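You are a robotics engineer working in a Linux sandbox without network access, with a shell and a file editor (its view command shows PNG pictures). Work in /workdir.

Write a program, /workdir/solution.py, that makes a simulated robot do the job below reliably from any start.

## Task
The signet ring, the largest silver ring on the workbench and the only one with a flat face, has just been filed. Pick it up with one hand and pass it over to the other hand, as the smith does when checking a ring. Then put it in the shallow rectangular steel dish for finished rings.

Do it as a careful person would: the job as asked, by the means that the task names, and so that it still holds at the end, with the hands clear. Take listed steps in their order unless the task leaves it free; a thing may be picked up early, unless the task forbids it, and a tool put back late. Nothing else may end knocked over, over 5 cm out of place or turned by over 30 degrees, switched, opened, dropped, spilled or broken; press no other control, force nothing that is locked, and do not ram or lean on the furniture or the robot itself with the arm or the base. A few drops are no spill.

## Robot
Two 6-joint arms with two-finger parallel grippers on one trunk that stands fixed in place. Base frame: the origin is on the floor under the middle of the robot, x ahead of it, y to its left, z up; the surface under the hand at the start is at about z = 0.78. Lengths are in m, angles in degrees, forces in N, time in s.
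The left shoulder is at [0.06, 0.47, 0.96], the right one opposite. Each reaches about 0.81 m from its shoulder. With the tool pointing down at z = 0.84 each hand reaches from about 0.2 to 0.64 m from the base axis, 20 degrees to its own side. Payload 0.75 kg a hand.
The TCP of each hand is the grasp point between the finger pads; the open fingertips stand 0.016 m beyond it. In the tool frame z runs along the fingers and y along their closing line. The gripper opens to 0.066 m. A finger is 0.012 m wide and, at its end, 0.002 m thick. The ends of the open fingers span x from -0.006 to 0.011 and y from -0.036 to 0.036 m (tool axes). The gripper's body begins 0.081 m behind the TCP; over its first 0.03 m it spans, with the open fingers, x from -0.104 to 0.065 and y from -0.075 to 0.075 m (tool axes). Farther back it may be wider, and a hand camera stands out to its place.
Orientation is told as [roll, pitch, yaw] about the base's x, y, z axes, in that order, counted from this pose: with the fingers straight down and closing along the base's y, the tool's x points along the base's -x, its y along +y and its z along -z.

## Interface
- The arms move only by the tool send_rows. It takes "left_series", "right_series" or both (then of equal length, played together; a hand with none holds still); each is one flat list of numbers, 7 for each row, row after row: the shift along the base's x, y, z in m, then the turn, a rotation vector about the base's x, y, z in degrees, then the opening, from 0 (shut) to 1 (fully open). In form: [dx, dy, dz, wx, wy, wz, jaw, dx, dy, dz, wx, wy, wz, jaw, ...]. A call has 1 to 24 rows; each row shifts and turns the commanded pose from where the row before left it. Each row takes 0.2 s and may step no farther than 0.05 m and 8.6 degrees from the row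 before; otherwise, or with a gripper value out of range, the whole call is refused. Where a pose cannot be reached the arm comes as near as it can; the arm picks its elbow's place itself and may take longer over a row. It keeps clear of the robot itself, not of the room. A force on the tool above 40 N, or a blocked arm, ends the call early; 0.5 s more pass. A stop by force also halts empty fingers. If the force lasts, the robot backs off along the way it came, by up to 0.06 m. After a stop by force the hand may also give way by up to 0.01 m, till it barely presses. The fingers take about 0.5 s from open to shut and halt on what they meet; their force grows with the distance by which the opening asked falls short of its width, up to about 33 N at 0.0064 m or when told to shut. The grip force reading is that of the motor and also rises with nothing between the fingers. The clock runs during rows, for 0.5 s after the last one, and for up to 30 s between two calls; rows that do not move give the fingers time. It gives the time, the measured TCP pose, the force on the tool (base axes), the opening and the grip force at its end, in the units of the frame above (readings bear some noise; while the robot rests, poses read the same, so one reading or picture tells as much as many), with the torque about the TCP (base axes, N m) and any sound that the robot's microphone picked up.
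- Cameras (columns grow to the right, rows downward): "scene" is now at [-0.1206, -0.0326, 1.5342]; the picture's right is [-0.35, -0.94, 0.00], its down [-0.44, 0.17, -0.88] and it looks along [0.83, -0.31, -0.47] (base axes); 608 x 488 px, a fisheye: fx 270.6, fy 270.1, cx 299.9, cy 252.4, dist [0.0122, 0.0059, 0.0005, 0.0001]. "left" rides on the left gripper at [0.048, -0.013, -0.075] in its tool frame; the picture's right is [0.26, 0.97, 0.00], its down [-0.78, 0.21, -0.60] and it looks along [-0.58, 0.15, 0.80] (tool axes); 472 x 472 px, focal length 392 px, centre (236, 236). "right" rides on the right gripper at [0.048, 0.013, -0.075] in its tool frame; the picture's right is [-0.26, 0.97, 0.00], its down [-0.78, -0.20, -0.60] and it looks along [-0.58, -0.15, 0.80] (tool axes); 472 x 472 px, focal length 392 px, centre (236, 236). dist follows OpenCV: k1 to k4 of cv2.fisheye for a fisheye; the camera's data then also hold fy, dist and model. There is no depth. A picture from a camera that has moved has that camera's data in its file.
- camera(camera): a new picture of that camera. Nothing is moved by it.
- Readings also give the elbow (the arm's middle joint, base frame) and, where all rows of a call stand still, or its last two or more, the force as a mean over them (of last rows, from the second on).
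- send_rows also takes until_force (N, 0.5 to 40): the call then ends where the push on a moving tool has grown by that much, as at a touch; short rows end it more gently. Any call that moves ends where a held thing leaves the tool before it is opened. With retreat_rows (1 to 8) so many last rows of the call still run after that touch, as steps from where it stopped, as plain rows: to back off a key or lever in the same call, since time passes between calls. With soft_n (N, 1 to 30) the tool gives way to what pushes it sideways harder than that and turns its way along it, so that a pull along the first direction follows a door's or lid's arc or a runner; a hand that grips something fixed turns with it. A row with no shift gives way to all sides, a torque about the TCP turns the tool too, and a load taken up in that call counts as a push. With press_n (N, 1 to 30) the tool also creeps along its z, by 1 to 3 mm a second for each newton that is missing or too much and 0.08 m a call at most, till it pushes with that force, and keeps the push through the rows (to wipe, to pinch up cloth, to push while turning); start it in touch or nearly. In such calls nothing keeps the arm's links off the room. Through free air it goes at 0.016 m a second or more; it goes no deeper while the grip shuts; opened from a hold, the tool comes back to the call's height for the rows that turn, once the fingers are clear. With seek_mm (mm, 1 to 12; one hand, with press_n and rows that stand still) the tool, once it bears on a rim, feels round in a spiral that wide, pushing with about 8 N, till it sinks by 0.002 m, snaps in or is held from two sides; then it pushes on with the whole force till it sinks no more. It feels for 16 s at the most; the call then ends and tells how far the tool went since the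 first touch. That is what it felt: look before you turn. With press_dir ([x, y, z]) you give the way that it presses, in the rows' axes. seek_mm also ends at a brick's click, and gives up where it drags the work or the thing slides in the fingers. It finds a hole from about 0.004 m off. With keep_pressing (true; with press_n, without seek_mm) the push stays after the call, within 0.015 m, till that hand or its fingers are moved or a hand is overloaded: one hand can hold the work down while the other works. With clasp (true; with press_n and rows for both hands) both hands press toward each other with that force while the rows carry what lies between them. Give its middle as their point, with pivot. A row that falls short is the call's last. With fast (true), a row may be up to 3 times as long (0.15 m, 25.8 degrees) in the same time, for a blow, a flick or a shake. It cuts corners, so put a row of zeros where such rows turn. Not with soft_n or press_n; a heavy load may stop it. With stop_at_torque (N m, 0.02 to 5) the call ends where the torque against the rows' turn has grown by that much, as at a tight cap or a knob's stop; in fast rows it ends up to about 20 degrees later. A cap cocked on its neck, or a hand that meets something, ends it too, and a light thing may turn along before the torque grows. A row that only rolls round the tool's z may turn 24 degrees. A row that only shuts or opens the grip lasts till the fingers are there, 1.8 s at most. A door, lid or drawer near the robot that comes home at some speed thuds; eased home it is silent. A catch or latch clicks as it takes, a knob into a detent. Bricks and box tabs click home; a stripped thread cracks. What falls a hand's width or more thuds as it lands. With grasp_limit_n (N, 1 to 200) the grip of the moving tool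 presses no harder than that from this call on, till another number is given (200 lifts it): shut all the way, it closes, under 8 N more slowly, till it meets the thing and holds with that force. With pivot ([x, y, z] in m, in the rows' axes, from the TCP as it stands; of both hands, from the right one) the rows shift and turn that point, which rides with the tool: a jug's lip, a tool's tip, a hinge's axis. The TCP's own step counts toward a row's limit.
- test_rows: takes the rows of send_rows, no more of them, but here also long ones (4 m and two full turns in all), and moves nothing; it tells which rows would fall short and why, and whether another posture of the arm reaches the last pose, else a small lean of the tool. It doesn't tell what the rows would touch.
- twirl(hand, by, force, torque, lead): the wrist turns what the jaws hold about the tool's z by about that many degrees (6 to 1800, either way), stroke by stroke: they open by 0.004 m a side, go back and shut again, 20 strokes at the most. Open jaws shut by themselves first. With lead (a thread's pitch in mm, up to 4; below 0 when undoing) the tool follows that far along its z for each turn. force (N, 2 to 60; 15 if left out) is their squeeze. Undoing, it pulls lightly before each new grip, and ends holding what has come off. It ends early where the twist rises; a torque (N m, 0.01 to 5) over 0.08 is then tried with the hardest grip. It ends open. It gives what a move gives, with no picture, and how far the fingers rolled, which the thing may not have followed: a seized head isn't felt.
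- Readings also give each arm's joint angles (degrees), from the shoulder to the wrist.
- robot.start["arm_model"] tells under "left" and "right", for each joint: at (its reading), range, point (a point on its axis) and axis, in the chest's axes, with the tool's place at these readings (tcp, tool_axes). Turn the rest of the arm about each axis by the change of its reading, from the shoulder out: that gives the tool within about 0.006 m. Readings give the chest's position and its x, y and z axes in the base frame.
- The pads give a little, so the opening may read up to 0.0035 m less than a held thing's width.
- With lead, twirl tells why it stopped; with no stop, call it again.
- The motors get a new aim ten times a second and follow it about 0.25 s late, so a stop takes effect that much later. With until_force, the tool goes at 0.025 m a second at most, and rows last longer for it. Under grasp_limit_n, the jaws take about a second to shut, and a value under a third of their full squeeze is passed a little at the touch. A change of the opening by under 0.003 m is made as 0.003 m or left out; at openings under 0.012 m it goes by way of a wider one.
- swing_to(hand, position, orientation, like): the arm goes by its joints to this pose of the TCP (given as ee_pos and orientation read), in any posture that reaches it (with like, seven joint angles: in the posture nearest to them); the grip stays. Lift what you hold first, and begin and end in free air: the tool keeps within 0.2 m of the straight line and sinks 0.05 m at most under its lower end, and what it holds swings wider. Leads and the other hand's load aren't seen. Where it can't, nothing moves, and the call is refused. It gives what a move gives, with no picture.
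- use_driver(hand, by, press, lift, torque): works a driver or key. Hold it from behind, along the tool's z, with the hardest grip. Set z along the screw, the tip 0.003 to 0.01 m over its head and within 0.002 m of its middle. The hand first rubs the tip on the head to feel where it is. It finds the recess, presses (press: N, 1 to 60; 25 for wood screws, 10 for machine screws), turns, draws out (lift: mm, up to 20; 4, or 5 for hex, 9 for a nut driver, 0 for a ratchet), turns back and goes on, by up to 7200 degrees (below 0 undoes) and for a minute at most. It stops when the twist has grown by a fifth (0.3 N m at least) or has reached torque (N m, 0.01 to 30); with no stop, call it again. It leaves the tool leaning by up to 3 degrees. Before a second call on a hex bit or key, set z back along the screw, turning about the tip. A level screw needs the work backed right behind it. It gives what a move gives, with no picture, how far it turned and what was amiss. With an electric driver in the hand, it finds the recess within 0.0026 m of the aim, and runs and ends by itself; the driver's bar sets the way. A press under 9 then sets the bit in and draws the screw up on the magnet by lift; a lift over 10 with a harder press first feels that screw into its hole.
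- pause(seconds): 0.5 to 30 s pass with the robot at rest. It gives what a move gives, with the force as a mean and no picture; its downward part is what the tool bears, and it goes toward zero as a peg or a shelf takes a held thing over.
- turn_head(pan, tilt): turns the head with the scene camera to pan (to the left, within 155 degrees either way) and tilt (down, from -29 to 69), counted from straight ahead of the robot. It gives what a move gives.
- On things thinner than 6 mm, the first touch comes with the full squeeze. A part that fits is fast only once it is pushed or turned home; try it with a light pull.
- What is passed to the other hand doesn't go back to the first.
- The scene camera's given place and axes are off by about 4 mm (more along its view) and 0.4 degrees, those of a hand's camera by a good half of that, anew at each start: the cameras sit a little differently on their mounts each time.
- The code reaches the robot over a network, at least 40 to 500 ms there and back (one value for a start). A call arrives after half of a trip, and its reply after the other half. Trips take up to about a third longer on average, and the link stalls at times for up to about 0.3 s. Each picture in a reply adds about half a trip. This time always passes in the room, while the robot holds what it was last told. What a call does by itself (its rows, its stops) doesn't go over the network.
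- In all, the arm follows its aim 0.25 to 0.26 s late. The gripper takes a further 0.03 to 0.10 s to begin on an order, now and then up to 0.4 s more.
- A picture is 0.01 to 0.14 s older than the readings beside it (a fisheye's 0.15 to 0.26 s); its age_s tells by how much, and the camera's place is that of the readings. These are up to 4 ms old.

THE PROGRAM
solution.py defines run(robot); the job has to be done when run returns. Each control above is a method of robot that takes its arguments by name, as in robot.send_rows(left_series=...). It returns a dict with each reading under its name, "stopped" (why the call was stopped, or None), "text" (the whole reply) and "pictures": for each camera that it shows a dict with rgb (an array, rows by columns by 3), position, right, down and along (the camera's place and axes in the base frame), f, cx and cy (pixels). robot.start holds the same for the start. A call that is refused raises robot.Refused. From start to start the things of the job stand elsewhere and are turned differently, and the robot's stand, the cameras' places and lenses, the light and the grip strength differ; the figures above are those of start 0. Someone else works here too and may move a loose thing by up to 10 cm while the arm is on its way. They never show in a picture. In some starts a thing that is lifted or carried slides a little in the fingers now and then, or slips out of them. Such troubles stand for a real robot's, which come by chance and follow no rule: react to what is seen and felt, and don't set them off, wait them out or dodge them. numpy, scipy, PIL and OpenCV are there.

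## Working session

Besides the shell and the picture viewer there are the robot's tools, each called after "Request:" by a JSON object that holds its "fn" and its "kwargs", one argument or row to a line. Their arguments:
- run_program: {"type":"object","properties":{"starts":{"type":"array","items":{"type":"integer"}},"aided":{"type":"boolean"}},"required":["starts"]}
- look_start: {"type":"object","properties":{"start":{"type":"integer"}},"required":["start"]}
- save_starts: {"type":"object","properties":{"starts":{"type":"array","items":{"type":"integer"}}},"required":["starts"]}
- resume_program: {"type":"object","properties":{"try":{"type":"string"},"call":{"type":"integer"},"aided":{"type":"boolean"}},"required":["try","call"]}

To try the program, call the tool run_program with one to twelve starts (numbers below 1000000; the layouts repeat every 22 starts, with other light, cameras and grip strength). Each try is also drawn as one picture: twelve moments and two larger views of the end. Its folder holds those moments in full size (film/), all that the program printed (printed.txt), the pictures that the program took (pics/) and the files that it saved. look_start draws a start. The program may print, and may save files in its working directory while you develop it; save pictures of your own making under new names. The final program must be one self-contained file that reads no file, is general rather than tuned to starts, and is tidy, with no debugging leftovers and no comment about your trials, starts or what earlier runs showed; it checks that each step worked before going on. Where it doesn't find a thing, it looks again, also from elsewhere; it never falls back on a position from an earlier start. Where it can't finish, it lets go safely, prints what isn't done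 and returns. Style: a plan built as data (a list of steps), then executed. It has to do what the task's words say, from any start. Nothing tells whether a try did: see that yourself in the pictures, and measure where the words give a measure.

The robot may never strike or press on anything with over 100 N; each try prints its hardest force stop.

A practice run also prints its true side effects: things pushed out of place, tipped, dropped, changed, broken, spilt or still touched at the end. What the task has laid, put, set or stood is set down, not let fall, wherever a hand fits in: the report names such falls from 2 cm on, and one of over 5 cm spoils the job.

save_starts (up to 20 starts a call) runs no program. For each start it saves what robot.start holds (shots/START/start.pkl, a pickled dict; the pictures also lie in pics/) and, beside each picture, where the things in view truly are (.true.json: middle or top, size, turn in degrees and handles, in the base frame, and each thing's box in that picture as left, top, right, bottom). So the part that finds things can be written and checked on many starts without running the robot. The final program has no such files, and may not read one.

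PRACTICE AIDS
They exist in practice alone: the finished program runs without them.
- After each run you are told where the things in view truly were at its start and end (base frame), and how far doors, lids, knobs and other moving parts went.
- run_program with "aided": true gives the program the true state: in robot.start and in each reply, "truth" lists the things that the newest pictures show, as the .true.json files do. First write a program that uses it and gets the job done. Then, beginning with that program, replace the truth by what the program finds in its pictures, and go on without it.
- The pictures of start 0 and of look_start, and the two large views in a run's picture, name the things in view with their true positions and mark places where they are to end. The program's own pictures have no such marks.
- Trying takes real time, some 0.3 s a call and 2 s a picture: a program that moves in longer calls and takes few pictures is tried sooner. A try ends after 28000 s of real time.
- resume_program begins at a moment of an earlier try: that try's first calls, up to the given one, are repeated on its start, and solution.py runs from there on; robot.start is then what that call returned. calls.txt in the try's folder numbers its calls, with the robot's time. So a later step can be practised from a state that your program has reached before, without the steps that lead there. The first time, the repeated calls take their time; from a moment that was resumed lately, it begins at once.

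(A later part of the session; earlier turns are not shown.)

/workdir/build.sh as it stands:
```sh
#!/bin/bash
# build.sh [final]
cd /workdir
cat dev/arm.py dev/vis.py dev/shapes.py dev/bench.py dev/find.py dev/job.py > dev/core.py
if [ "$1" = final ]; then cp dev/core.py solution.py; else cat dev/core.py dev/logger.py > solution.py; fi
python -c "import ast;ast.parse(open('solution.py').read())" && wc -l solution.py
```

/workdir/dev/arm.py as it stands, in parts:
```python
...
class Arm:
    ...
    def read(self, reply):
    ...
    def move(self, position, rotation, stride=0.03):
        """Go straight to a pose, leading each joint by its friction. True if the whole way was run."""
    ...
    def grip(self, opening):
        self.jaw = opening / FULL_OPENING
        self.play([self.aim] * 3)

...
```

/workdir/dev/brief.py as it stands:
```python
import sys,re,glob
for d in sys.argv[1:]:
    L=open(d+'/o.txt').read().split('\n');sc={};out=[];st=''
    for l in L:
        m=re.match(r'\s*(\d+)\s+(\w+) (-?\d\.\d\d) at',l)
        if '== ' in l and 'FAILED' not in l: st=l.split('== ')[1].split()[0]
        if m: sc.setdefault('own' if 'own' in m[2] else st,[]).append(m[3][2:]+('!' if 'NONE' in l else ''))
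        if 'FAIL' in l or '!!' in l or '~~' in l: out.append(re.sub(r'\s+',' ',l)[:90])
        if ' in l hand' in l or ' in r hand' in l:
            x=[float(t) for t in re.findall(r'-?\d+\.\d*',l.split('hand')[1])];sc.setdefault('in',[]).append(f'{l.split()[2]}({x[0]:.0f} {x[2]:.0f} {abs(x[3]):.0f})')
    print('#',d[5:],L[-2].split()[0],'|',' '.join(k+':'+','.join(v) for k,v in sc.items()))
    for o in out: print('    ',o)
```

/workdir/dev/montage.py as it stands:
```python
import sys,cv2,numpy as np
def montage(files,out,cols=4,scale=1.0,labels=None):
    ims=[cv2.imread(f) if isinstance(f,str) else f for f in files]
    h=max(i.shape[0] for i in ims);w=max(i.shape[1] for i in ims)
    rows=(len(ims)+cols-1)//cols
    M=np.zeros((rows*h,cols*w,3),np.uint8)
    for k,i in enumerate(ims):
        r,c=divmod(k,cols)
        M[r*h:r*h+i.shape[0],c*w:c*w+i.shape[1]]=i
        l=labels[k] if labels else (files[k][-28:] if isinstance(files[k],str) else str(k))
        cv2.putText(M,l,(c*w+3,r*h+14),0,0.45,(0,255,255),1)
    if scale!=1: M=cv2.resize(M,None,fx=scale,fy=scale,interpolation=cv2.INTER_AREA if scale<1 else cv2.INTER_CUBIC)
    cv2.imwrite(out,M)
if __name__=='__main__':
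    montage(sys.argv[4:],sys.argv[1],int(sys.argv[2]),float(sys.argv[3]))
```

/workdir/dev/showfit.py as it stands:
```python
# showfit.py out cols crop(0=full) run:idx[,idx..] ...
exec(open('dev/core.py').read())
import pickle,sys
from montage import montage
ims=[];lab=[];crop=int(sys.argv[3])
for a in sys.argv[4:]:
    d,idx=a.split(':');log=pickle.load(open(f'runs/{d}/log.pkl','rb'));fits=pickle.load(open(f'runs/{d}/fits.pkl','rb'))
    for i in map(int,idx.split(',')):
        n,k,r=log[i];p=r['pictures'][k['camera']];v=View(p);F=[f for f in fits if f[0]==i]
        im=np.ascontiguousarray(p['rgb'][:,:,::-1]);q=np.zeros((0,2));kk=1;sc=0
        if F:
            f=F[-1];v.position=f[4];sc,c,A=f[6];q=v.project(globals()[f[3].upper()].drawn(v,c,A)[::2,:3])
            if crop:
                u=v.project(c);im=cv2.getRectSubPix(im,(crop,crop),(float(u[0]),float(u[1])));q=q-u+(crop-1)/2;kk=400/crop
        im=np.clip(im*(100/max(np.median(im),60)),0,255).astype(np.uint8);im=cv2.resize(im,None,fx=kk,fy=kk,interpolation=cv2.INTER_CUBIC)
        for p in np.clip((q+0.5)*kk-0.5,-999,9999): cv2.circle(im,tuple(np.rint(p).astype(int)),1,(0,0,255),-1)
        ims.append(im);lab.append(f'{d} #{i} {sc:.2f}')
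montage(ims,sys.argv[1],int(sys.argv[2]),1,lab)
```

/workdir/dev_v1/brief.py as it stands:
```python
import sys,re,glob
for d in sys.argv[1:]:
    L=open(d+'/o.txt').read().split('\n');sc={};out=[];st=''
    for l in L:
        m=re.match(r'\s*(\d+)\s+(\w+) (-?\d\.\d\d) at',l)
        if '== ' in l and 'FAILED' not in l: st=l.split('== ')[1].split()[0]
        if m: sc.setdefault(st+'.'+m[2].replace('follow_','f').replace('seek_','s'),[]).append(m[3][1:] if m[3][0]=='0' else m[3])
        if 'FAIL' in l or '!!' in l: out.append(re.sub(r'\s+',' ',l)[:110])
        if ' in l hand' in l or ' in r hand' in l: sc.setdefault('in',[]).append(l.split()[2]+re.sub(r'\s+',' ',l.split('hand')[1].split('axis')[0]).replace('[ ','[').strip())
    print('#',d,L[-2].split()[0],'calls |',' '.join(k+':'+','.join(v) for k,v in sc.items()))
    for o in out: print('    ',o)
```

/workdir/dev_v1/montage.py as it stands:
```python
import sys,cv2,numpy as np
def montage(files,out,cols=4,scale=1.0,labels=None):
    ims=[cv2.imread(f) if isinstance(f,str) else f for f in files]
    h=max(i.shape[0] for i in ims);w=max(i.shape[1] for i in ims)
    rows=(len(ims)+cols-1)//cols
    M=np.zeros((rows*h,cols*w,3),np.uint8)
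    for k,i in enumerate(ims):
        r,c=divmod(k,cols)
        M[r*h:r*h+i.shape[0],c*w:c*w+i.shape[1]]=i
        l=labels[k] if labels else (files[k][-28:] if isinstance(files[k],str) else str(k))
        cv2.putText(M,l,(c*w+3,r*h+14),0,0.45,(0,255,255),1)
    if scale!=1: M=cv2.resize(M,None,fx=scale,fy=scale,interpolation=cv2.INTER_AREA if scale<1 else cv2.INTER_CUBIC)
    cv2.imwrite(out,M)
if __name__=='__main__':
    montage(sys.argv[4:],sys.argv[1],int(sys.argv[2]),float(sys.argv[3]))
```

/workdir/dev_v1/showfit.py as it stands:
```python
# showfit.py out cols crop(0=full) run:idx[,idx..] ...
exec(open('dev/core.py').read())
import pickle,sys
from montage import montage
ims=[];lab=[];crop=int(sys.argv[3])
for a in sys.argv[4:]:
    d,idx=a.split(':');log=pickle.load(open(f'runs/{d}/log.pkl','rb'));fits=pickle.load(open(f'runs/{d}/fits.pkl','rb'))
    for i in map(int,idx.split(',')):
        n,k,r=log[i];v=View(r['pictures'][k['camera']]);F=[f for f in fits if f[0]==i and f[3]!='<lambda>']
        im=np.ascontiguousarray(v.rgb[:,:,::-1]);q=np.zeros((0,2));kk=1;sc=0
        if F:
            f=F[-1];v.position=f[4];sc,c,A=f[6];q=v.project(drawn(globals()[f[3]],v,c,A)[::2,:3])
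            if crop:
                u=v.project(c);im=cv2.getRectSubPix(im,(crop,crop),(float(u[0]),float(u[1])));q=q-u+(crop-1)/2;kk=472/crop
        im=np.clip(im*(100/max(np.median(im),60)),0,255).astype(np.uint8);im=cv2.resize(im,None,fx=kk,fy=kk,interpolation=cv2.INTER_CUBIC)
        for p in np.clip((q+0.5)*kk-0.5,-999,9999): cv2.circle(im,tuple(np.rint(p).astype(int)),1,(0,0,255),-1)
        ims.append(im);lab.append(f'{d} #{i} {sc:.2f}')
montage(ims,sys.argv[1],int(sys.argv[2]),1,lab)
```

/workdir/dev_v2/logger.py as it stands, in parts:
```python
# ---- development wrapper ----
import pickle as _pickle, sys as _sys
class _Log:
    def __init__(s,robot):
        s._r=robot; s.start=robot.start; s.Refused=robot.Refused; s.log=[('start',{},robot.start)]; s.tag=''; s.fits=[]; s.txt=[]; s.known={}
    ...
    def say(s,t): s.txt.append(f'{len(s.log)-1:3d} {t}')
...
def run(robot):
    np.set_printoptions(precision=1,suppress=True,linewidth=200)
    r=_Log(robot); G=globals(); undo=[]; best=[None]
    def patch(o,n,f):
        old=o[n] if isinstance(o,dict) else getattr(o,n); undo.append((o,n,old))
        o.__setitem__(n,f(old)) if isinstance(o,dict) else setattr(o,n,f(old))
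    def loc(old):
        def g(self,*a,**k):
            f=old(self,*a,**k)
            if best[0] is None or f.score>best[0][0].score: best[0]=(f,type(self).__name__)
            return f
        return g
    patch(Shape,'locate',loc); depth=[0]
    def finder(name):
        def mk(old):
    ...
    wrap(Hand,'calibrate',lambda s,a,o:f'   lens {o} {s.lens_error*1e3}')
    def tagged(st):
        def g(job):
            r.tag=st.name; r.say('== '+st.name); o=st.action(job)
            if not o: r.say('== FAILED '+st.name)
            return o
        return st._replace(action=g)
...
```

```bash
cd /workdir && python - <<'EOF'
def sub(path,a,b):
    s=open(path).read(); assert s.count(a)==1,(path,a,s.count(a)); open(path,'w').write(s.replace(a,b))
sub('dev/logger.py','''    r=_Log(robot); G=globals(); undo=[]; best=[None]
''','''    r=_Log(robot); G=globals(); undo=[]; best=[None]
    if 'left' not in r.start.get('pictures',{}):
        r.start=dict(r.start); r.start['pictures']={c:robot.camera(camera=c)['pictures'][c] for c in ('left','right')}
        r.log[0]=('start',{},r.start)
''')
sub('dev/logger.py','''            if not o: r.say('== FAILED '+st.name)
''','''            if o and drops.get(st.name,0)>0:
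                drops[st.name]-=1; h=job.giver if job.giver.ring else job.taker
                if st.name=='hold the ring out': h.move(h.position+[rng.uniform(-.05,.08),rng.uniform(0,.1)*h.outward,-.02],h.rotation)
                else: h.move(h.position+np.r_[rng.uniform(-.04,.08),rng.uniform(-.04,.04),0],h.rotation)
                r.say('== DROP'); h.grip(0.04); h.grip(0.0); o=False
            if not o: r.say('== FAILED '+st.name)
''')
sub('dev/logger.py','''    def tagged(st):
''','''    drops=dict(DROPS); rng=np.random.default_rng(int(abs(r.start['left_ee_pos'][0]+r.start['right_ee_pos'][1])*1e6))
    def tagged(st):
''')
sub('dev/logger.py','''import pickle as _pickle, sys as _sys
''','''import pickle as _pickle, sys as _sys
DROPS={}
''')
EOF
./build.sh
```

```text
1086 solution.py
```

Request:
{"fn": "resume_program", "kwargs": {
  "try": "020_start11",
  "call": 83,
  "aided": true
}}

```text
start 11: the program ran to its end; ended at 385 s after 106 calls; force stops 0; side effects: none; picture: runs/023_start11/film.png
truly, at the start (base frame, m): steel dish middle [0.664, -0.094, 0.789], turned 156.0 degrees; pink plastic bowl middle [0.745, -0.235, 0.8], turned 90.0 degrees; borax cake middle [0.745, -0.235, 0.794], turned 90.0 degrees
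truly, at the end (base frame, m): polished signet ring middle [0.666, -0.094, 0.79], turned 78.0 degrees; steel dish middle [0.664, -0.094, 0.789], turned 156.0 degrees; white rinse bowl middle [0.625, 0.455, 0.805], turned 90.0 degrees; polishing mop middle [0.73, -0.533, 0.888], turned to -0.0 degrees (shut 0.0, open 360.0); scale middle [0.725, 0.31, 0.789], turned 90.0 degrees; bath lid middle [0.781, 0.54, 0.908], turned to -0.0 degrees (shut 0.0, open 105.0); pink plastic bowl middle [0.745, -0.235, 0.8], turned 90.0 degrees; borax cake middle [0.745, -0.235, 0.794], turned 90.0 degrees; ultrasonic bath middle [0.78, 0.54, 0.842], turned 90.0 degrees; fine emery stick middle [0.796, -0.45, 0.783], turned 91.0 degrees; bench polisher middle [0.73, -0.67, 0.859], turned 90.0 degrees
truly, parts that move: polishing mop turns from 0 (shut) to 360 (open) degrees: -0 at the start, -0 to -0 on the way, -0 at the end; bath lid turns from 0 (shut) to 105 (open) degrees: -0 at the start, -0 to -0 on the way, -0 at the end; scale tare button slides from 0 (shut) to 2 (open) mm: -0 at the start, -0 to -0 on the way, -0 at the end; flat-nose pliers handle turns from 0 (shut) to 28 (open) degrees: 0 at the start, 0 to 0 on the way, 0 at the end; round-nose pliers handle turns from 0 (shut) to 28 (open) degrees: 0 at the start, 0 to 0 on the way, 0 at the end; tweezers arm turns from 0 (shut) to 4 (open) degrees: 0 at the start, 0 to 0 on the way, 0 at the end
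The ring has been passed over and lies in the dish.
```

Request:
{"fn": "resume_program", "kwargs": {
  "try": "020_start18",
  "call": 22,
  "aided": true
}}

```text
start 18: the program ran to its end; ended at 194 s after 79 calls; force stops 0; side effects: none; picture: runs/024_start18/film.png
truly, at the start (base frame, m): steel dish middle [0.596, -0.083, 0.789], turned 35.0 degrees; ultrasonic bath plug middle [0.63, 0.788, 0.885], turned 0.0 degrees; ultrasonic bath cord middle [0.657, 0.72, 0.796]; white rinse bowl middle [0.625, 0.555, 0.805], turned 90.0 degrees
truly, at the end (base frame, m): polished signet ring middle [0.602, -0.076, 0.79], turned 40.0 degrees; steel dish middle [0.597, -0.082, 0.789], turned 35.0 degrees; white rinse bowl middle [0.625, 0.555, 0.805], turned 90.0 degrees; polishing mop middle [0.73, -0.433, 0.888], turned to -0.0 degrees (shut 0.0, open 360.0); scale middle [0.725, 0.41, 0.789], turned 90.0 degrees; bench polisher middle [0.73, -0.57, 0.859], turned 90.0 degrees; fine emery stick middle [0.796, -0.35, 0.783], turned 91.0 degrees
truly, parts that move: polishing mop turns from 0 (shut) to 360 (open) degrees: -0 at the start, -0 to -0 on the way, -0 at the end; round-nose pliers handle turns from 0 (shut) to 28 (open) degrees: 0 at the start, 0 to 0 on the way, 0 at the end; scale tare button slides from 0 (shut) to 2 (open) mm: -0 at the start, -0 to -0 on the way, -0 at the end; flat-nose pliers handle turns from 0 (shut) to 28 (open) degrees: 0 at the start, 0 to 0 on the way, 0 at the end; tweezers arm turns from 0 (shut) to 4 (open) degrees: 0 at the start, 0 to 0 on the way, 0 at the end
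The ring has been passed over and lies in the dish.
```

```bash
cd /workdir && python dev/brief.py runs/023_* runs/024_*; grep -v "move " runs/023_start11/o.txt | cut -c1-150 | sed -n 4,62p
```

```text
# 023_start11 104 | find:52 pick:71,78,65,69,62,48,50,74,76 in:r(7 -5 24),r(6 -4 23),l(4 -3 24),l(4 -3 23),l(4 -3 24),r(0 -4 22),r(1 -3 22),r(0 -3 22) own:47,43,60,50,40 take:62,49,47,54 carry:43 set:32,32 see:53,73
# 024_start18 77 | find:77 pick:38,46,41,37 in:l(6 -7 44),l(5 -6 45),l(6 -9 45),r(-2 -4 26),r(0 -2 26),r(2 -5 25) own:33,44,58,50 take:80,69,71,60 carry:71 set:63,52 see:78,72
  3 == find the dish
  8    seek_dish 0.52 at [668.  -90.7 798.1] moved [ 5.5 -8.2  0.1] axis [-1.5  0.5 57.3] true [0.664, -0.094, 0.789] tilt 0
  8 == pick up the ring
 14    seek_ring 0.71 at [ 585.7 -110.5  786.9] moved [-21.8 -28.    1.4] axis [-1.2  0.5 57.3] true [0.585, -0.114, 0.786] tilt 1
 16    follow_resting_ring 0.78 at [ 585.6 -110.   786.2] moved [-0.1  0.5 -0.7] axis [-2.5 -1.2 57.2] true [0.585, -0.114, 0.786] tilt 1
 19    follow_resting_ring 0.65 at [ 583.8 -110.2  787.1] moved [-1.7 -0.2  0.9] axis [-1.7  0.  57.3] true [0.585, -0.114, 0.786] tilt 1
 21    follow_resting_ring 0.69 at [ 583.2 -109.8  787.1] moved [-0.6  0.4 -0.1] axis [-1.4 -0.3 57.3] true [0.585, -0.114, 0.786] tilt 1
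 22    grip r 0.029 -> 29.5
 23    grip r 0.019 -> 25.1
 23    in r hand [ 7.3 -0.5 -4.9] axis [-23.6   0.6 -52.2]
 24    grip r 0.000 -> 25.1
 26    grip r 0.000 -> 25.1
 27    follow_own_ring 0.47 at [ 583.5 -106.4  832.8] moved [ 0.1  2.3 -0.1] axis [-1.9 -0.  57.3] true [0.584, -0.11, 0.832] tilt 0
 27    in r hand [ 6.2  1.8 -4.2] axis [-23.1   1.4 -52.4]
 28    grip r 0.000 -> 25.1
 33    grip r 0.000 -> 25.1
 34    grip r 0.037 -> 37.2
 42    seek_ring 0.62 at [465.3   0.8 790.4] moved [-7.2 -4.2  4.9] axis [-0.  -4.1 57.2] true [0.473, -0.001, 0.786] tilt 1
 44    follow_resting_ring 0.48 at [465.7  -0.7 789.8] moved [ 0.4 -1.5 -0.6] axis [-0.8 -6.6 56.9] true [0.473, -0.001, 0.786] tilt 1
 46    follow_resting_ring 0.50 at [466.4  -3.  787.6] moved [ 0.7 -2.3 -2.1] axis [-0.2 -5.1 57.1] true [0.473, -0.001, 0.786] tilt 1
 48    follow_resting_ring 0.74 at [468.4  -6.6 783.6] moved [ 2.  -3.6 -4.1] axis [-2.5 -1.7 57.2] true [0.473, -0.001, 0.786] tilt 1
 52    follow_resting_ring 0.76 at [467.4  -6.3 784.6] moved [-1.1  0.3  1.1] axis [-2.4 -1.7 57.2] true [0.473, -0.001, 0.786] tilt 1
 53    grip l 0.029 -> 29.5
 54    grip l 0.019 -> 24.8
 54    in l hand [ 3.8 -0.9 -3. ] axis [-24.1  -2.6 -51.9]
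 55    grip l 0.000 -> 24.8
 57    grip l 0.000 -> 24.8
 58    follow_own_ring 0.43 at [467.6  -6.  831.4] moved [-1.4 -0.5 -0. ] axis [-2.6 -1.1 57.2] true [0.471, -0.001, 0.833] tilt 1
 58    in l hand [ 4.3 -1.4 -3.2] axis [-23.2  -2.5 -52.3]
 59    grip l 0.000 -> 24.8
 59 == hold the ring out
 62    grip l 0.000 -> 24.8
 63    follow_own_ring 0.60 at [463.1   2.6 920.6] moved [-0.1  0.   0.2] axis [12.4 55.9  1.5] true [0.486, 0.017, 0.929] tilt 90
 63    in l hand [ 4.3 -1.7 -3.2] axis [-23.6  -1.4 -52.2]
 63 == take it with the other hand
 67    seek_offered_ring 0.62 at [478.7  12.5 919. ] moved [15.6  9.9 -1.6] axis [ 9.1 56.6 -1.2] true [0.485, 0.017, 0.926] tilt 90
 70    follow_ring 0.49 at [479.3  16.  918.9] moved [ 0.6  3.5 -0.1] axis [ 7.8 56.7 -1.8] true [0.485, 0.017, 0.925] tilt 90
 73    follow_ring 0.47 at [479.3  16.9 919. ] moved [0.  0.9 0.2] axis [ 8.4 56.7 -1.8] true [0.485, 0.018, 0.925] tilt 90
 75    follow_ring 0.54 at [479.6  18.5 918.5] moved [ 0.3  1.6 -0.5] axis [ 8.5 56.6 -1.9] true [0.485, 0.018, 0.924] tilt 90
 76    grip r 0.029 -> 29.1
 77    grip r 0.019 -> 25.4
 77    in r hand [ 0.5 -1.4 -3.5] axis [22.5 -3.9 52.6]
 78    grip r 0.000 -> 25.4
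 78 == let go with the first hand
 79    grip l 0.044 -> 43.7
 80    grip r 0.000 -> 25.1
 81 == have it in the second hand
 82    grip r 0.000 -> 25.1
 82 == carry it to the dish
 87    seek_dish 0.43 at [667.4 -91.1 798.6] moved [-0.6 -0.4  0.6] axis [-0.6  0.5 57.3] true [0.664, -0.094, 0.789] tilt 0
 88    grip r 0.000 -> 25.1
 89    follow_own_ring 0.50 at [ 599.6 -134.4  906.9] moved [ 1.  -1.6 -0.3] axis [  7.8   2.5 -56.7] true [0.6, -0.137, 0.906] tilt 174
 89    in r hand [ 0.6 -1.9 -3.3] axis [22.5 -2.  52.7]
 89 == set it in the dish
 91    follow_dish 0.32 at [661.5 -87.7 800.5] moved [-5.9  3.4  1.8] axis [-1.1 -0.7 57.3] true [0.664, -0.094, 0.789] tilt 0
 93    follow_dish 0.32 at [661.1 -88.1 800.7] moved [-0.4 -0.4  0.3] axis [-0.6 -0.3 57.3] true [0.664, -0.094, 0.789] tilt 0
 94    grip r 0.000 -> 25.1
 95    follow_own_ring 0.40 at [642.1 -97.9 825.1] moved [ 0.2  0.5 -0.1] axis [ 22.8  12.6 -51. ] true [0.645, -0.104, 0.823] tilt 155
 95    in r hand [ 0.4 -1.6 -2.9] axis [22.3 -1.2 52.8]
```

View /workdir/runs/023_start11/film.png

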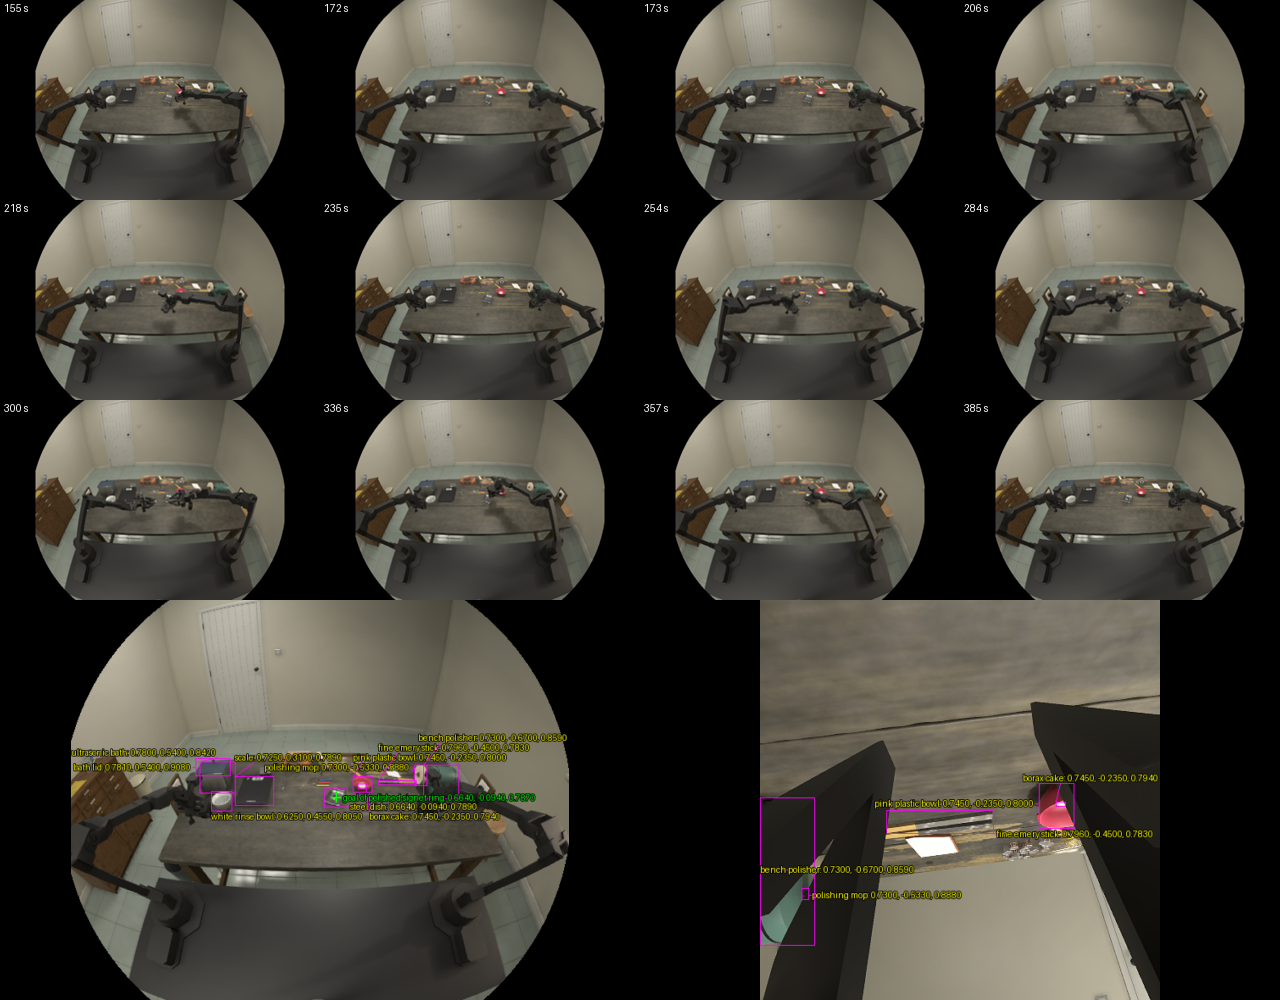

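```bash
cd /workdir && sed -i "s/^DROPS=.*/DROPS={'hold the ring out':2,'carry it to the dish':2}/" dev/logger.py && ./build.sh && cat dev/brief.py
```

```text
1086 solution.py
import sys,re,glob
for d in sys.argv[1:]:
    L=open(d+'/o.txt').read().split('\n');sc={};out=[];st=''
    for l in L:
        m=re.match(r'\s*(\d+)\s+(\w+) (-?\d\.\d\d) at',l)
        if '== ' in l and 'FAILED' not in l: st=l.split('== ')[1].split()[0]
        if m: sc.setdefault('own' if 'own' in m[2] else st,[]).append(m[3][2:]+('!' if 'NONE' in l else ''))
        if 'FAIL' in l or '!!' in l or '~~' in l: out.append(re.sub(r'\s+',' ',l)[:90])
        if ' in l hand' in l or ' in r hand' in l:
            x=[float(t) for t in re.findall(r'-?\d+\.\d*',l.split('hand')[1])];sc.setdefault('in',[]).append(f'{l.split()[2]}({x[0]:.0f} {x[2]:.0f} {abs(x[3]):.0f})')
    print('#',d[5:],L[-2].split()[0],'|',' '.join(k+':'+','.join(v) for k,v in sc.items()))
    for o in out: print('    ',o)
```

Request:
{"fn": "run_program", "kwargs": {
  "starts": [22,23,24,25,26,27],
  "aided": true
}}

```text
start 22: the program ran to its end; ended at 394 s after 165 calls; force stops 0; side effects: none; picture: runs/025_start22/film.png
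truly, at the start (base frame, m): polished signet ring middle [0.434, 0.013, 0.786], turned 43.0 degrees; steel dish middle [0.629, -0.062, 0.789], turned -173.0 degrees
truly, at the end (base frame, m): polished signet ring middle [0.63, -0.062, 0.79], turned 15.0 degrees; steel dish middle [0.629, -0.062, 0.789], turned -173.0 degrees; white rinse bowl middle [0.625, 0.505, 0.805], turned 90.0 degrees; polishing mop middle [0.73, -0.483, 0.888], turned to -0.0 degrees (shut 0.0, open 360.0); scale middle [0.725, 0.36, 0.789], turned 90.0 degrees; bench polisher middle [0.73, -0.62, 0.859], turned 90.0 degrees; bath lid middle [0.781, 0.59, 0.908], turned to -0.0 degrees (shut 0.0, open 105.0); fine emery stick middle [0.796, -0.399, 0.783], turned 91.0 degrees; pink plastic bowl middle [0.745, -0.185, 0.8], turned 90.0 degrees; borax cake middle [0.745, -0.185, 0.794], turned 90.0 degrees; ultrasonic bath middle [0.78, 0.59, 0.842], turned 90.0 degrees
truly, parts that move: bath lid turns from 0 (shut) to 105 (open) degrees: -0 at the start, -0 to -0 on the way, -0 at the end; scale tare button slides from 0 (shut) to 2 (open) mm: -0 at the start, -0 to -0 on the way, -0 at the end; polishing mop turns from 0 (shut) to 360 (open) degrees: -0 at the start, -0 to -0 on the way, -0 at the end; round-nose pliers handle turns from 0 (shut) to 28 (open) degrees: 0 at the start, 0 to 0 on the way, 0 at the end; flat-nose pliers handle turns from 0 (shut) to 28 (open) degrees: 0 at the start, 0 to 0 on the way, 0 at the end
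Could not pick up the ring; going back to 'pick up the ring'.
Could not hold the ring out; going back to 'pick up the ring'.
Could not hold the ring out; going back to 'pick up the ring'.
Could not carry it to the dish; going back to 'have it in the second hand'.
Could not carry it to the dish; going back to 'have it in the second hand'.
The ring has been passed over and lies in the dish.

start 23: the program ran to its end; ended at 567 s after 243 calls; force stops 0; side effects: none; picture: runs/025_start23/film.png
truly, at the start (base frame, m): polished signet ring middle [0.641, 0.146, 0.786], turned -83.0 degrees; steel dish middle [0.592, -0.061, 0.789], turned -76.0 degrees
truly, at the end (base frame, m): polished signet ring middle [0.593, -0.059, 0.79], turned 36.0 degrees; steel dish middle [0.592, -0.061, 0.789], turned -76.0 degrees; polishing mop middle [0.73, -0.333, 0.888], turned to -0.0 degrees (shut 0.0, open 360.0); bench polisher middle [0.73, -0.47, 0.859], turned 90.0 degrees; bench polisher plug middle [0.63, -0.688, 0.885], turned -180.0 degrees; scale middle [0.725, 0.51, 0.789], turned 90.0 degrees; bench polisher cord middle [0.657, -0.624, 0.796]
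truly, parts that move: round-nose pliers handle turns from 0 (shut) to 28 (open) degrees: 0 at the start, 0 to 0 on the way, 0 at the end; polishing mop turns from 0 (shut) to 360 (open) degrees: -0 at the start, -0 to -0 on the way, -0 at the end; flat-nose pliers handle turns from 0 (shut) to 28 (open) degrees: 0 at the start, 0 to 0 on the way, 0 at the end; tweezers arm turns from 0 (shut) to 4 (open) degrees: 0 at the start, 0 to 0 on the way, 0 at the end
Could not pick up the ring; going back to 'pick up the ring'.
Could not hold the ring out; going back to 'pick up the ring'.
Could not hold the ring out; going back to 'pick up the ring'.
Could not carry it to the dish; going back to 'have it in the second hand'.
Could not have it in the second hand; going back to 'have it in the second hand'.
Could not carry it to the dish; going back to 'have it in the second hand'.
The ring has been passed over and lies in the dish.

start 24: the program ran to its end; ended at 632 s after 245 calls; force stops 9, the hardest at 40 N; side effects: none; picture: runs/025_start24/film.png
truly, at the start (base frame, m): steel dish middle [0.607, -0.231, 0.789], turned -13.0 degrees
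truly, at the end (base frame, m): polished signet ring middle [0.599, -0.494, 0.792], turned 179.0 degrees; steel dish middle [0.607, -0.231, 0.789], turned -13.0 degrees; white rinse bowl middle [0.625, 0.455, 0.805], turned 90.0 degrees; polishing mop middle [0.73, -0.533, 0.888], turned to -0.0 degrees (shut 0.0, open 360.0); scale middle [0.725, 0.31, 0.789], turned 90.0 degrees; bath lid middle [0.781, 0.54, 0.908], turned to -0.0 degrees (shut 0.0, open 105.0); pink plastic bowl middle [0.745, -0.235, 0.8], turned 90.0 degrees; borax cake middle [0.745, -0.235, 0.794], turned 90.0 degrees; ultrasonic bath middle [0.78, 0.54, 0.842], turned 90.0 degrees; fine emery stick middle [0.796, -0.449, 0.783], turned 91.0 degrees; bench polisher middle [0.73, -0.67, 0.859], turned 90.0 degrees
truly, parts that move: bath lid turns from 0 (shut) to 105 (open) degrees: -0 at the start, -0 to -0 on the way, -0 at the end; scale tare button slides from 0 (shut) to 2 (open) mm: -0 at the start, -0 to -0 on the way, -0 at the end; polishing mop turns from 0 (shut) to 360 (open) degrees: -0 at the start, -0 to -0 on the way, -0 at the end; flat-nose pliers handle turns from 0 (shut) to 28 (open) degrees: 0 at the start, 0 to 0 on the way, 0 at the end; round-nose pliers handle turns from 0 (shut) to 28 (open) degrees: 0 at the start, 0 to 0 on the way, 0 at the end; tweezers arm turns from 0 (shut) to 4 (open) degrees: 0 at the start, 0 to 0 on the way, 0 at the end
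Could not hold the ring out; going back to 'pick up the ring'.
Could not hold the ring out; going back to 'pick up the ring'.
Could not carry it to the dish; going back to 'have it in the second hand'.
Could not carry it to the dish; going back to 'have it in the second hand'.
Could not have it in the second hand; going back to 'have it in the second hand'.
Could not have it in the second hand; going back to 'have it in the second hand'.
Could not have it in the second hand; going back to 'have it in the second hand'.
Could not have it in the second hand; going back to 'have it in the second hand'.
Could not have it in the second hand; going back to 'have it in the second hand'.
Not done: have it in the second hand, carry it to the dish, set it in the dish, see it lie in the dish, withdraw

start 25: the program ran to its end; ended at 218 s after 95 calls; force stops 0; side effects: none; picture: runs/025_start25/film.png
truly, at the start (base frame, m): polished signet ring middle [0.448, -0.066, 0.786], turned -167.0 degrees; steel dish middle [0.594, -0.172, 0.789], turned 30.0 degrees
truly, at the end (base frame, m): polished signet ring middle [0.473, 0.002, 0.791], turned 40.0 degrees; steel dish middle [0.594, -0.172, 0.789], turned 30.0 degrees; white rinse bowl middle [0.625, 0.455, 0.805], turned 90.0 degrees; polishing mop middle [0.73, -0.533, 0.888], turned to -0.0 degrees (shut 0.0, open 360.0); scale middle [0.725, 0.31, 0.789], turned 90.0 degrees; bath lid middle [0.781, 0.54, 0.908], turned to -0.0 degrees (shut 0.0, open 105.0); pink plastic bowl middle [0.745, -0.235, 0.8], turned 90.0 degrees; borax cake middle [0.745, -0.235, 0.794], turned 90.0 degrees; ultrasonic bath middle [0.78, 0.54, 0.842], turned 90.0 degrees; fine emery stick middle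 [0.796, -0.45, 0.783], turned 91.0 degrees; bench polisher middle [0.73, -0.67, 0.859], turned 90.0 degrees
truly, parts that move: bath lid turns from 0 (shut) to 105 (open) degrees: -0 at the start, -0 to -0 on the way, -0 at the end; scale tare button slides from 0 (shut) to 2 (open) mm: -0 at the start, -0 to -0 on the way, -0 at the end; polishing mop turns from 0 (shut) to 360 (open) degrees: -0 at the start, -0 to -0 on the way, -0 at the end; flat-nose pliers handle turns from 0 (shut) to 28 (open) degrees: 0 at the start, 0 to 0 on the way, 0 at the end
Could not pick up the ring; going back to 'pick up the ring'.
Could not hold the ring out; going back to 'pick up the ring'.
Could not hold the ring out; going back to 'pick up the ring'.
Could not hold the ring out; going back to 'pick up the ring'.
Could not hold the ring out; going back to 'pick up the ring'.
Could not hold the ring out; going back to 'pick up the ring'.
Not done: hold the ring out, take it with the other hand, let go with the first hand, have it in the second hand, carry it to the dish, set it in the dish, see it lie in the dish, withdraw

start 26: the program ran to its end; ended at 639 s after 189 calls; force stops 0; side effects: finished signet was dropped, not set down; picture: runs/025_start26/film.png
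truly, at the start (base frame, m): steel dish middle [0.636, -0.081, 0.789], turned -2.0 degrees; ultrasonic bath plug middle [0.68, 0.838, 0.885], turned 0.0 degrees; white rinse bowl middle [0.675, 0.605, 0.805], turned 90.0 degrees
truly, at the end (base frame, m): steel dish middle [0.636, -0.081, 0.789], turned -2.0 degrees; white rinse bowl middle [0.675, 0.605, 0.805], turned 90.0 degrees; polishing mop middle [0.78, -0.383, 0.888], turned to -0.0 degrees (shut 0.0, open 360.0); bench polisher middle [0.78, -0.52, 0.859], turned 90.0 degrees; scale middle [0.775, 0.46, 0.789], turned 90.0 degrees; bench polisher plug middle [0.68, -0.737, 0.885], turned -180.0 degrees; bench polisher cord middle [0.707, -0.674, 0.796]
truly, parts that move: polishing mop turns from 0 (shut) to 360 (open) degrees: -0 at the start, -0 to -0 on the way, -0 at the end; round-nose pliers handle turns from 0 (shut) to 28 (open) degrees: 0 at the start, 0 to 0 on the way, 0 at the end; flat-nose pliers handle turns from 0 (shut) to 28 (open) degrees: 0 at the start, 0 to 0 on the way, 0 at the end; tweezers arm turns from 0 (shut) to 4 (open) degrees: 0 at the start, 0 to 0 on the way, 0 at the end
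Could not pick up the ring; going back to 'pick up the ring'.
Could not hold the ring out; going back to 'pick up the ring'.
Could not hold the ring out; going back to 'pick up the ring'.
Could not pick up the ring; going back to 'pick up the ring'.
Could not pick up the ring; going back to 'pick up the ring'.
Could not pick up the ring; going back to 'pick up the ring'.
Could not pick up the ring; going back to 'pick up the ring'.
Not done: pick up the ring, hold the ring out, take it with the other hand, let go with the first hand, have it in the second hand, carry it to the dish, set it in the dish, see it lie in the dish, withdraw

start 27: the program ran to its end; ended at 231 s after 87 calls; force stops 0; side effects: none; picture: runs/025_start27/film.png
truly, at the start (base frame, m): polished signet ring middle [0.637, 0.133, 0.786], turned 95.0 degrees; steel dish middle [0.597, -0.061, 0.789], turned 119.0 degrees
truly, at the end (base frame, m): polished signet ring middle [0.629, 0.213, 0.786], turned 96.0 degrees; steel dish middle [0.597, -0.061, 0.789], turned 119.0 degrees; polishing mop middle [0.73, -0.333, 0.888], turned to -0.0 degrees (shut 0.0, open 360.0); bench polisher middle [0.73, -0.47, 0.859], turned 90.0 degrees; bench polisher plug middle [0.63, -0.687, 0.885], turned -180.0 degrees; scale middle [0.725, 0.51, 0.789], turned 90.0 degrees; bench polisher cord middle [0.657, -0.624, 0.796]
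truly, parts that move: round-nose pliers handle turns from 0 (shut) to 28 (open) degrees: 0 at the start, 0 to 0 on the way, 0 at the end; polishing mop turns from 0 (shut) to 360 (open) degrees: -0 at the start, -0 to -0 on the way, -0 at the end; flat-nose pliers handle turns from 0 (shut) to 28 (open) degrees: 0 at the start, 0 to 0 on the way, 0 at the end; tweezers arm turns from 0 (shut) to 4 (open) degrees: 0 at the start, 0 to 0 on the way, 0 at the end
Could not pick up the ring; going back to 'pick up the ring'.
Could not pick up the ring; going back to 'pick up the ring'.
Could not pick up the ring; going back to 'pick up the ring'.
Could not pick up the ring; going back to 'pick up the ring'.
Could not pick up the ring; going back to 'pick up the ring'.
Not done: pick up the ring, hold the ring out, take it with the other hand, let go with the first hand, have it in the second hand, carry it to the dish, set it in the dish, see it lie in the dish, withdraw
```

```bash
cd /workdir && cat > dev/story.py <<'EOF'
# story.py run from to : compact log
import sys,re
for l in open(f'runs/{sys.argv[1]}/o.txt'):
    i=int(l.split()[0])
    if int(sys.argv[2])<=i<=int(sys.argv[3]):
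        if ' move ' in l and 'FAIL' not in l and len(sys.argv)<5: continue
        if 'grip' in l and '0.029 ->' in l: continue
        l=re.sub(r'\s+',' ',l).replace('[ ','[').replace('follow_','f_').replace('resting_','r')
        l=re.sub(r'moved \[.*?\] ','',l); l=re.sub(r'(?<=\d\d)\.\d?(?=[ \]])','',l)
        print(l[:130])
EOF
python dev/story.py 025_start27 10 87 | head -50; echo; python dev/story.py 025_start25 55 95 | head -40
```

```text
 10 seek_dish 0.85 at [596 -63 791] axis [-0.5 2.5 57] true [0.597, -0.061, 0.789] tilt 0 
 10 == pick up the ring 
 16 seek_ring 0.39 at [629 136 795] axis [1.1 -2.3 57] true [0.637, 0.133, 0.786] tilt 1 
 19 f_rring 0.36 at [635 132 787] axis [-0.3 -0. 57] true [0.637, 0.133, 0.786] tilt 1 
 21 f_rring 0.06 at [648 123 791] axis [52 -22 3.7] true [0.629, 0.213, 0.786] tilt 1 NONE 
 21 == FAILED pick up the ring 
 21 == pick up the ring 
 28 seek_ring 0.44 at [640 210 772 ] axis [16 -1.3 54] true [0.629, 0.213, 0.786] tilt 1 
 31 f_rring 0.34 at [645 207 772] axis [52 -5.2 22] true [0.629, 0.213, 0.786] tilt 1 
 33 f_rring 0.26 at [647 207 771] axis [54 -9.4 15] true [0.629, 0.213, 0.786] tilt 1 NONE 
 33 == FAILED pick up the ring 
 33 == pick up the ring 
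 40 seek_ring 0.41 at [644 207 767] axis [16 4.1 54] true [0.629, 0.213, 0.786] tilt 1 
 44 f_rring 0.30 at [645 208 772] axis [55 -4.7 13] true [0.629, 0.213, 0.786] tilt 1 
 48 f_rring 0.23 at [647 211 772] axis [18 10 53] true [0.629, 0.213, 0.786] tilt 1 NONE 
 48 == FAILED pick up the ring 
 48 == pick up the ring 
 55 seek_ring 0.43 at [645 208 766] axis [16 2.9 54] true [0.629, 0.213, 0.786] tilt 1 
 57 f_rring 0.30 at [646 207 771] axis [55 -6.2 14] true [0.629, 0.213, 0.786] tilt 1 
 59 f_rring 0.27 at [657 210 765] axis [19 11 52] true [0.629, 0.213, 0.786] tilt 1 NONE 
 59 == FAILED pick up the ring 
 59 == pick up the ring 
 65 seek_ring 0.40 at [640 210 772] axis [16 1.2 54] true [0.629, 0.213, 0.786] tilt 1 
 68 f_rring 0.30 at [645 207 770] axis [55 -5.4 12] true [0.629, 0.213, 0.786] tilt 1 
 70 f_rring 0.27 at [660 209 764] axis [17 12 53 ] true [0.629, 0.213, 0.786] tilt 1 NONE 
 70 == FAILED pick up the ring 
 70 == pick up the ring 
 77 seek_ring 0.42 at [633 211 779] axis [17 5.3 54] true [0.629, 0.213, 0.786] tilt 1 
 80 f_rring 0.35 at [646 207 771] axis [51 -4.3 23] true [0.629, 0.213, 0.786] tilt 1 
 82 f_rring 0.29 at [646 207 772] axis [52 -7.2 22] true [0.629, 0.213, 0.786] tilt 1 
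 85 f_rring 0.23 at [646 207 773 ] axis [52 -12 18] true [0.629, 0.213, 0.786] tilt 1 NONE 
 85 == FAILED pick up the ring 

 55 grip l 0.044 -> 43 
 61 seek_ring 0.55 at [407 14 796] axis [-1.3 -57 2. ] true [0.409, 0.018, 0.791] tilt 90 
 64 f_rring 0.42 at [409 15 794] axis [-2.2 -57 -0.6] true [0.409, 0.018, 0.791] tilt 90 
 67 f_rring 0.49 at [409 16 794] axis [-2. -57 -0.3] true [0.409, 0.018, 0.791] tilt 90 
 71 f_rring 0.46 at [408 17 794] axis [-2.3 -57 -0.5] true [0.409, 0.018, 0.791] tilt 90 
 73 grip l 0.019 -> 22 
 73 in l hand [-3.2 0.3 -6.3] axis [-51 -9.9 24 ] 
 74 grip l 0.000 -> 22 
 76 grip l 0.000 -> 22 
 77 f_own_ring 0.41 at [407 18 841] axis [6.4 -56 0.4] true [0.408, 0.02, 0.839] tilt 90 
 77 in l hand [-1. -0.6 -6.6] axis [-52 -0.9 23] 
 78 grip l 0.000 -> 22 
 78 == hold the ring out 
 78 move l to [470 0. 920] err [-60 16 -83] tilt 90 FAIL w 22 
 78 == FAILED hold the ring out 
 78 == pick up the ring 
 79 grip l 0.000 -> 22 
 80 grip l 0.000 -> 22 
 80 == hold the ring out 
 80 move l to [470 0. 920] err [-60 16 -82] tilt 90 FAIL w 22 
 80 == FAILED hold the ring out 
 80 == pick up the ring 
 81 grip l 0.000 -> 22 
 82 grip l 0.000 -> 22 
 82 == hold the ring out 
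 82 move l to [470 0. 920] err [-60 16 -81] tilt 90 FAIL w 22 
 82 == FAILED hold the ring out 
 82 == pick up the ring 
 83 grip l 0.000 -> 22 
 84 grip l 0.000 -> 22 
 84 == hold the ring out 
 84 move l to [470 0. 920] err [-60 15 -80] tilt 90 FAIL w 22 
 84 == FAILED hold the ring out 
 84 == pick up the ring 
 85 grip l 0.000 -> 22 
 86 grip l 0.000 -> 22 
 86 == hold the ring out 
 86 move l to [470 0. 920] err [-60 15 -79] tilt 90 FAIL w 22 
 86 == FAILED hold the ring out 
 87 grip l 0.000 -> 22 
```

```bash
cd /workdir && python dev/showfit.py viz/a.png 3 170 025_start27:16,19,28,31,33,85
```

```text
(no output)
```

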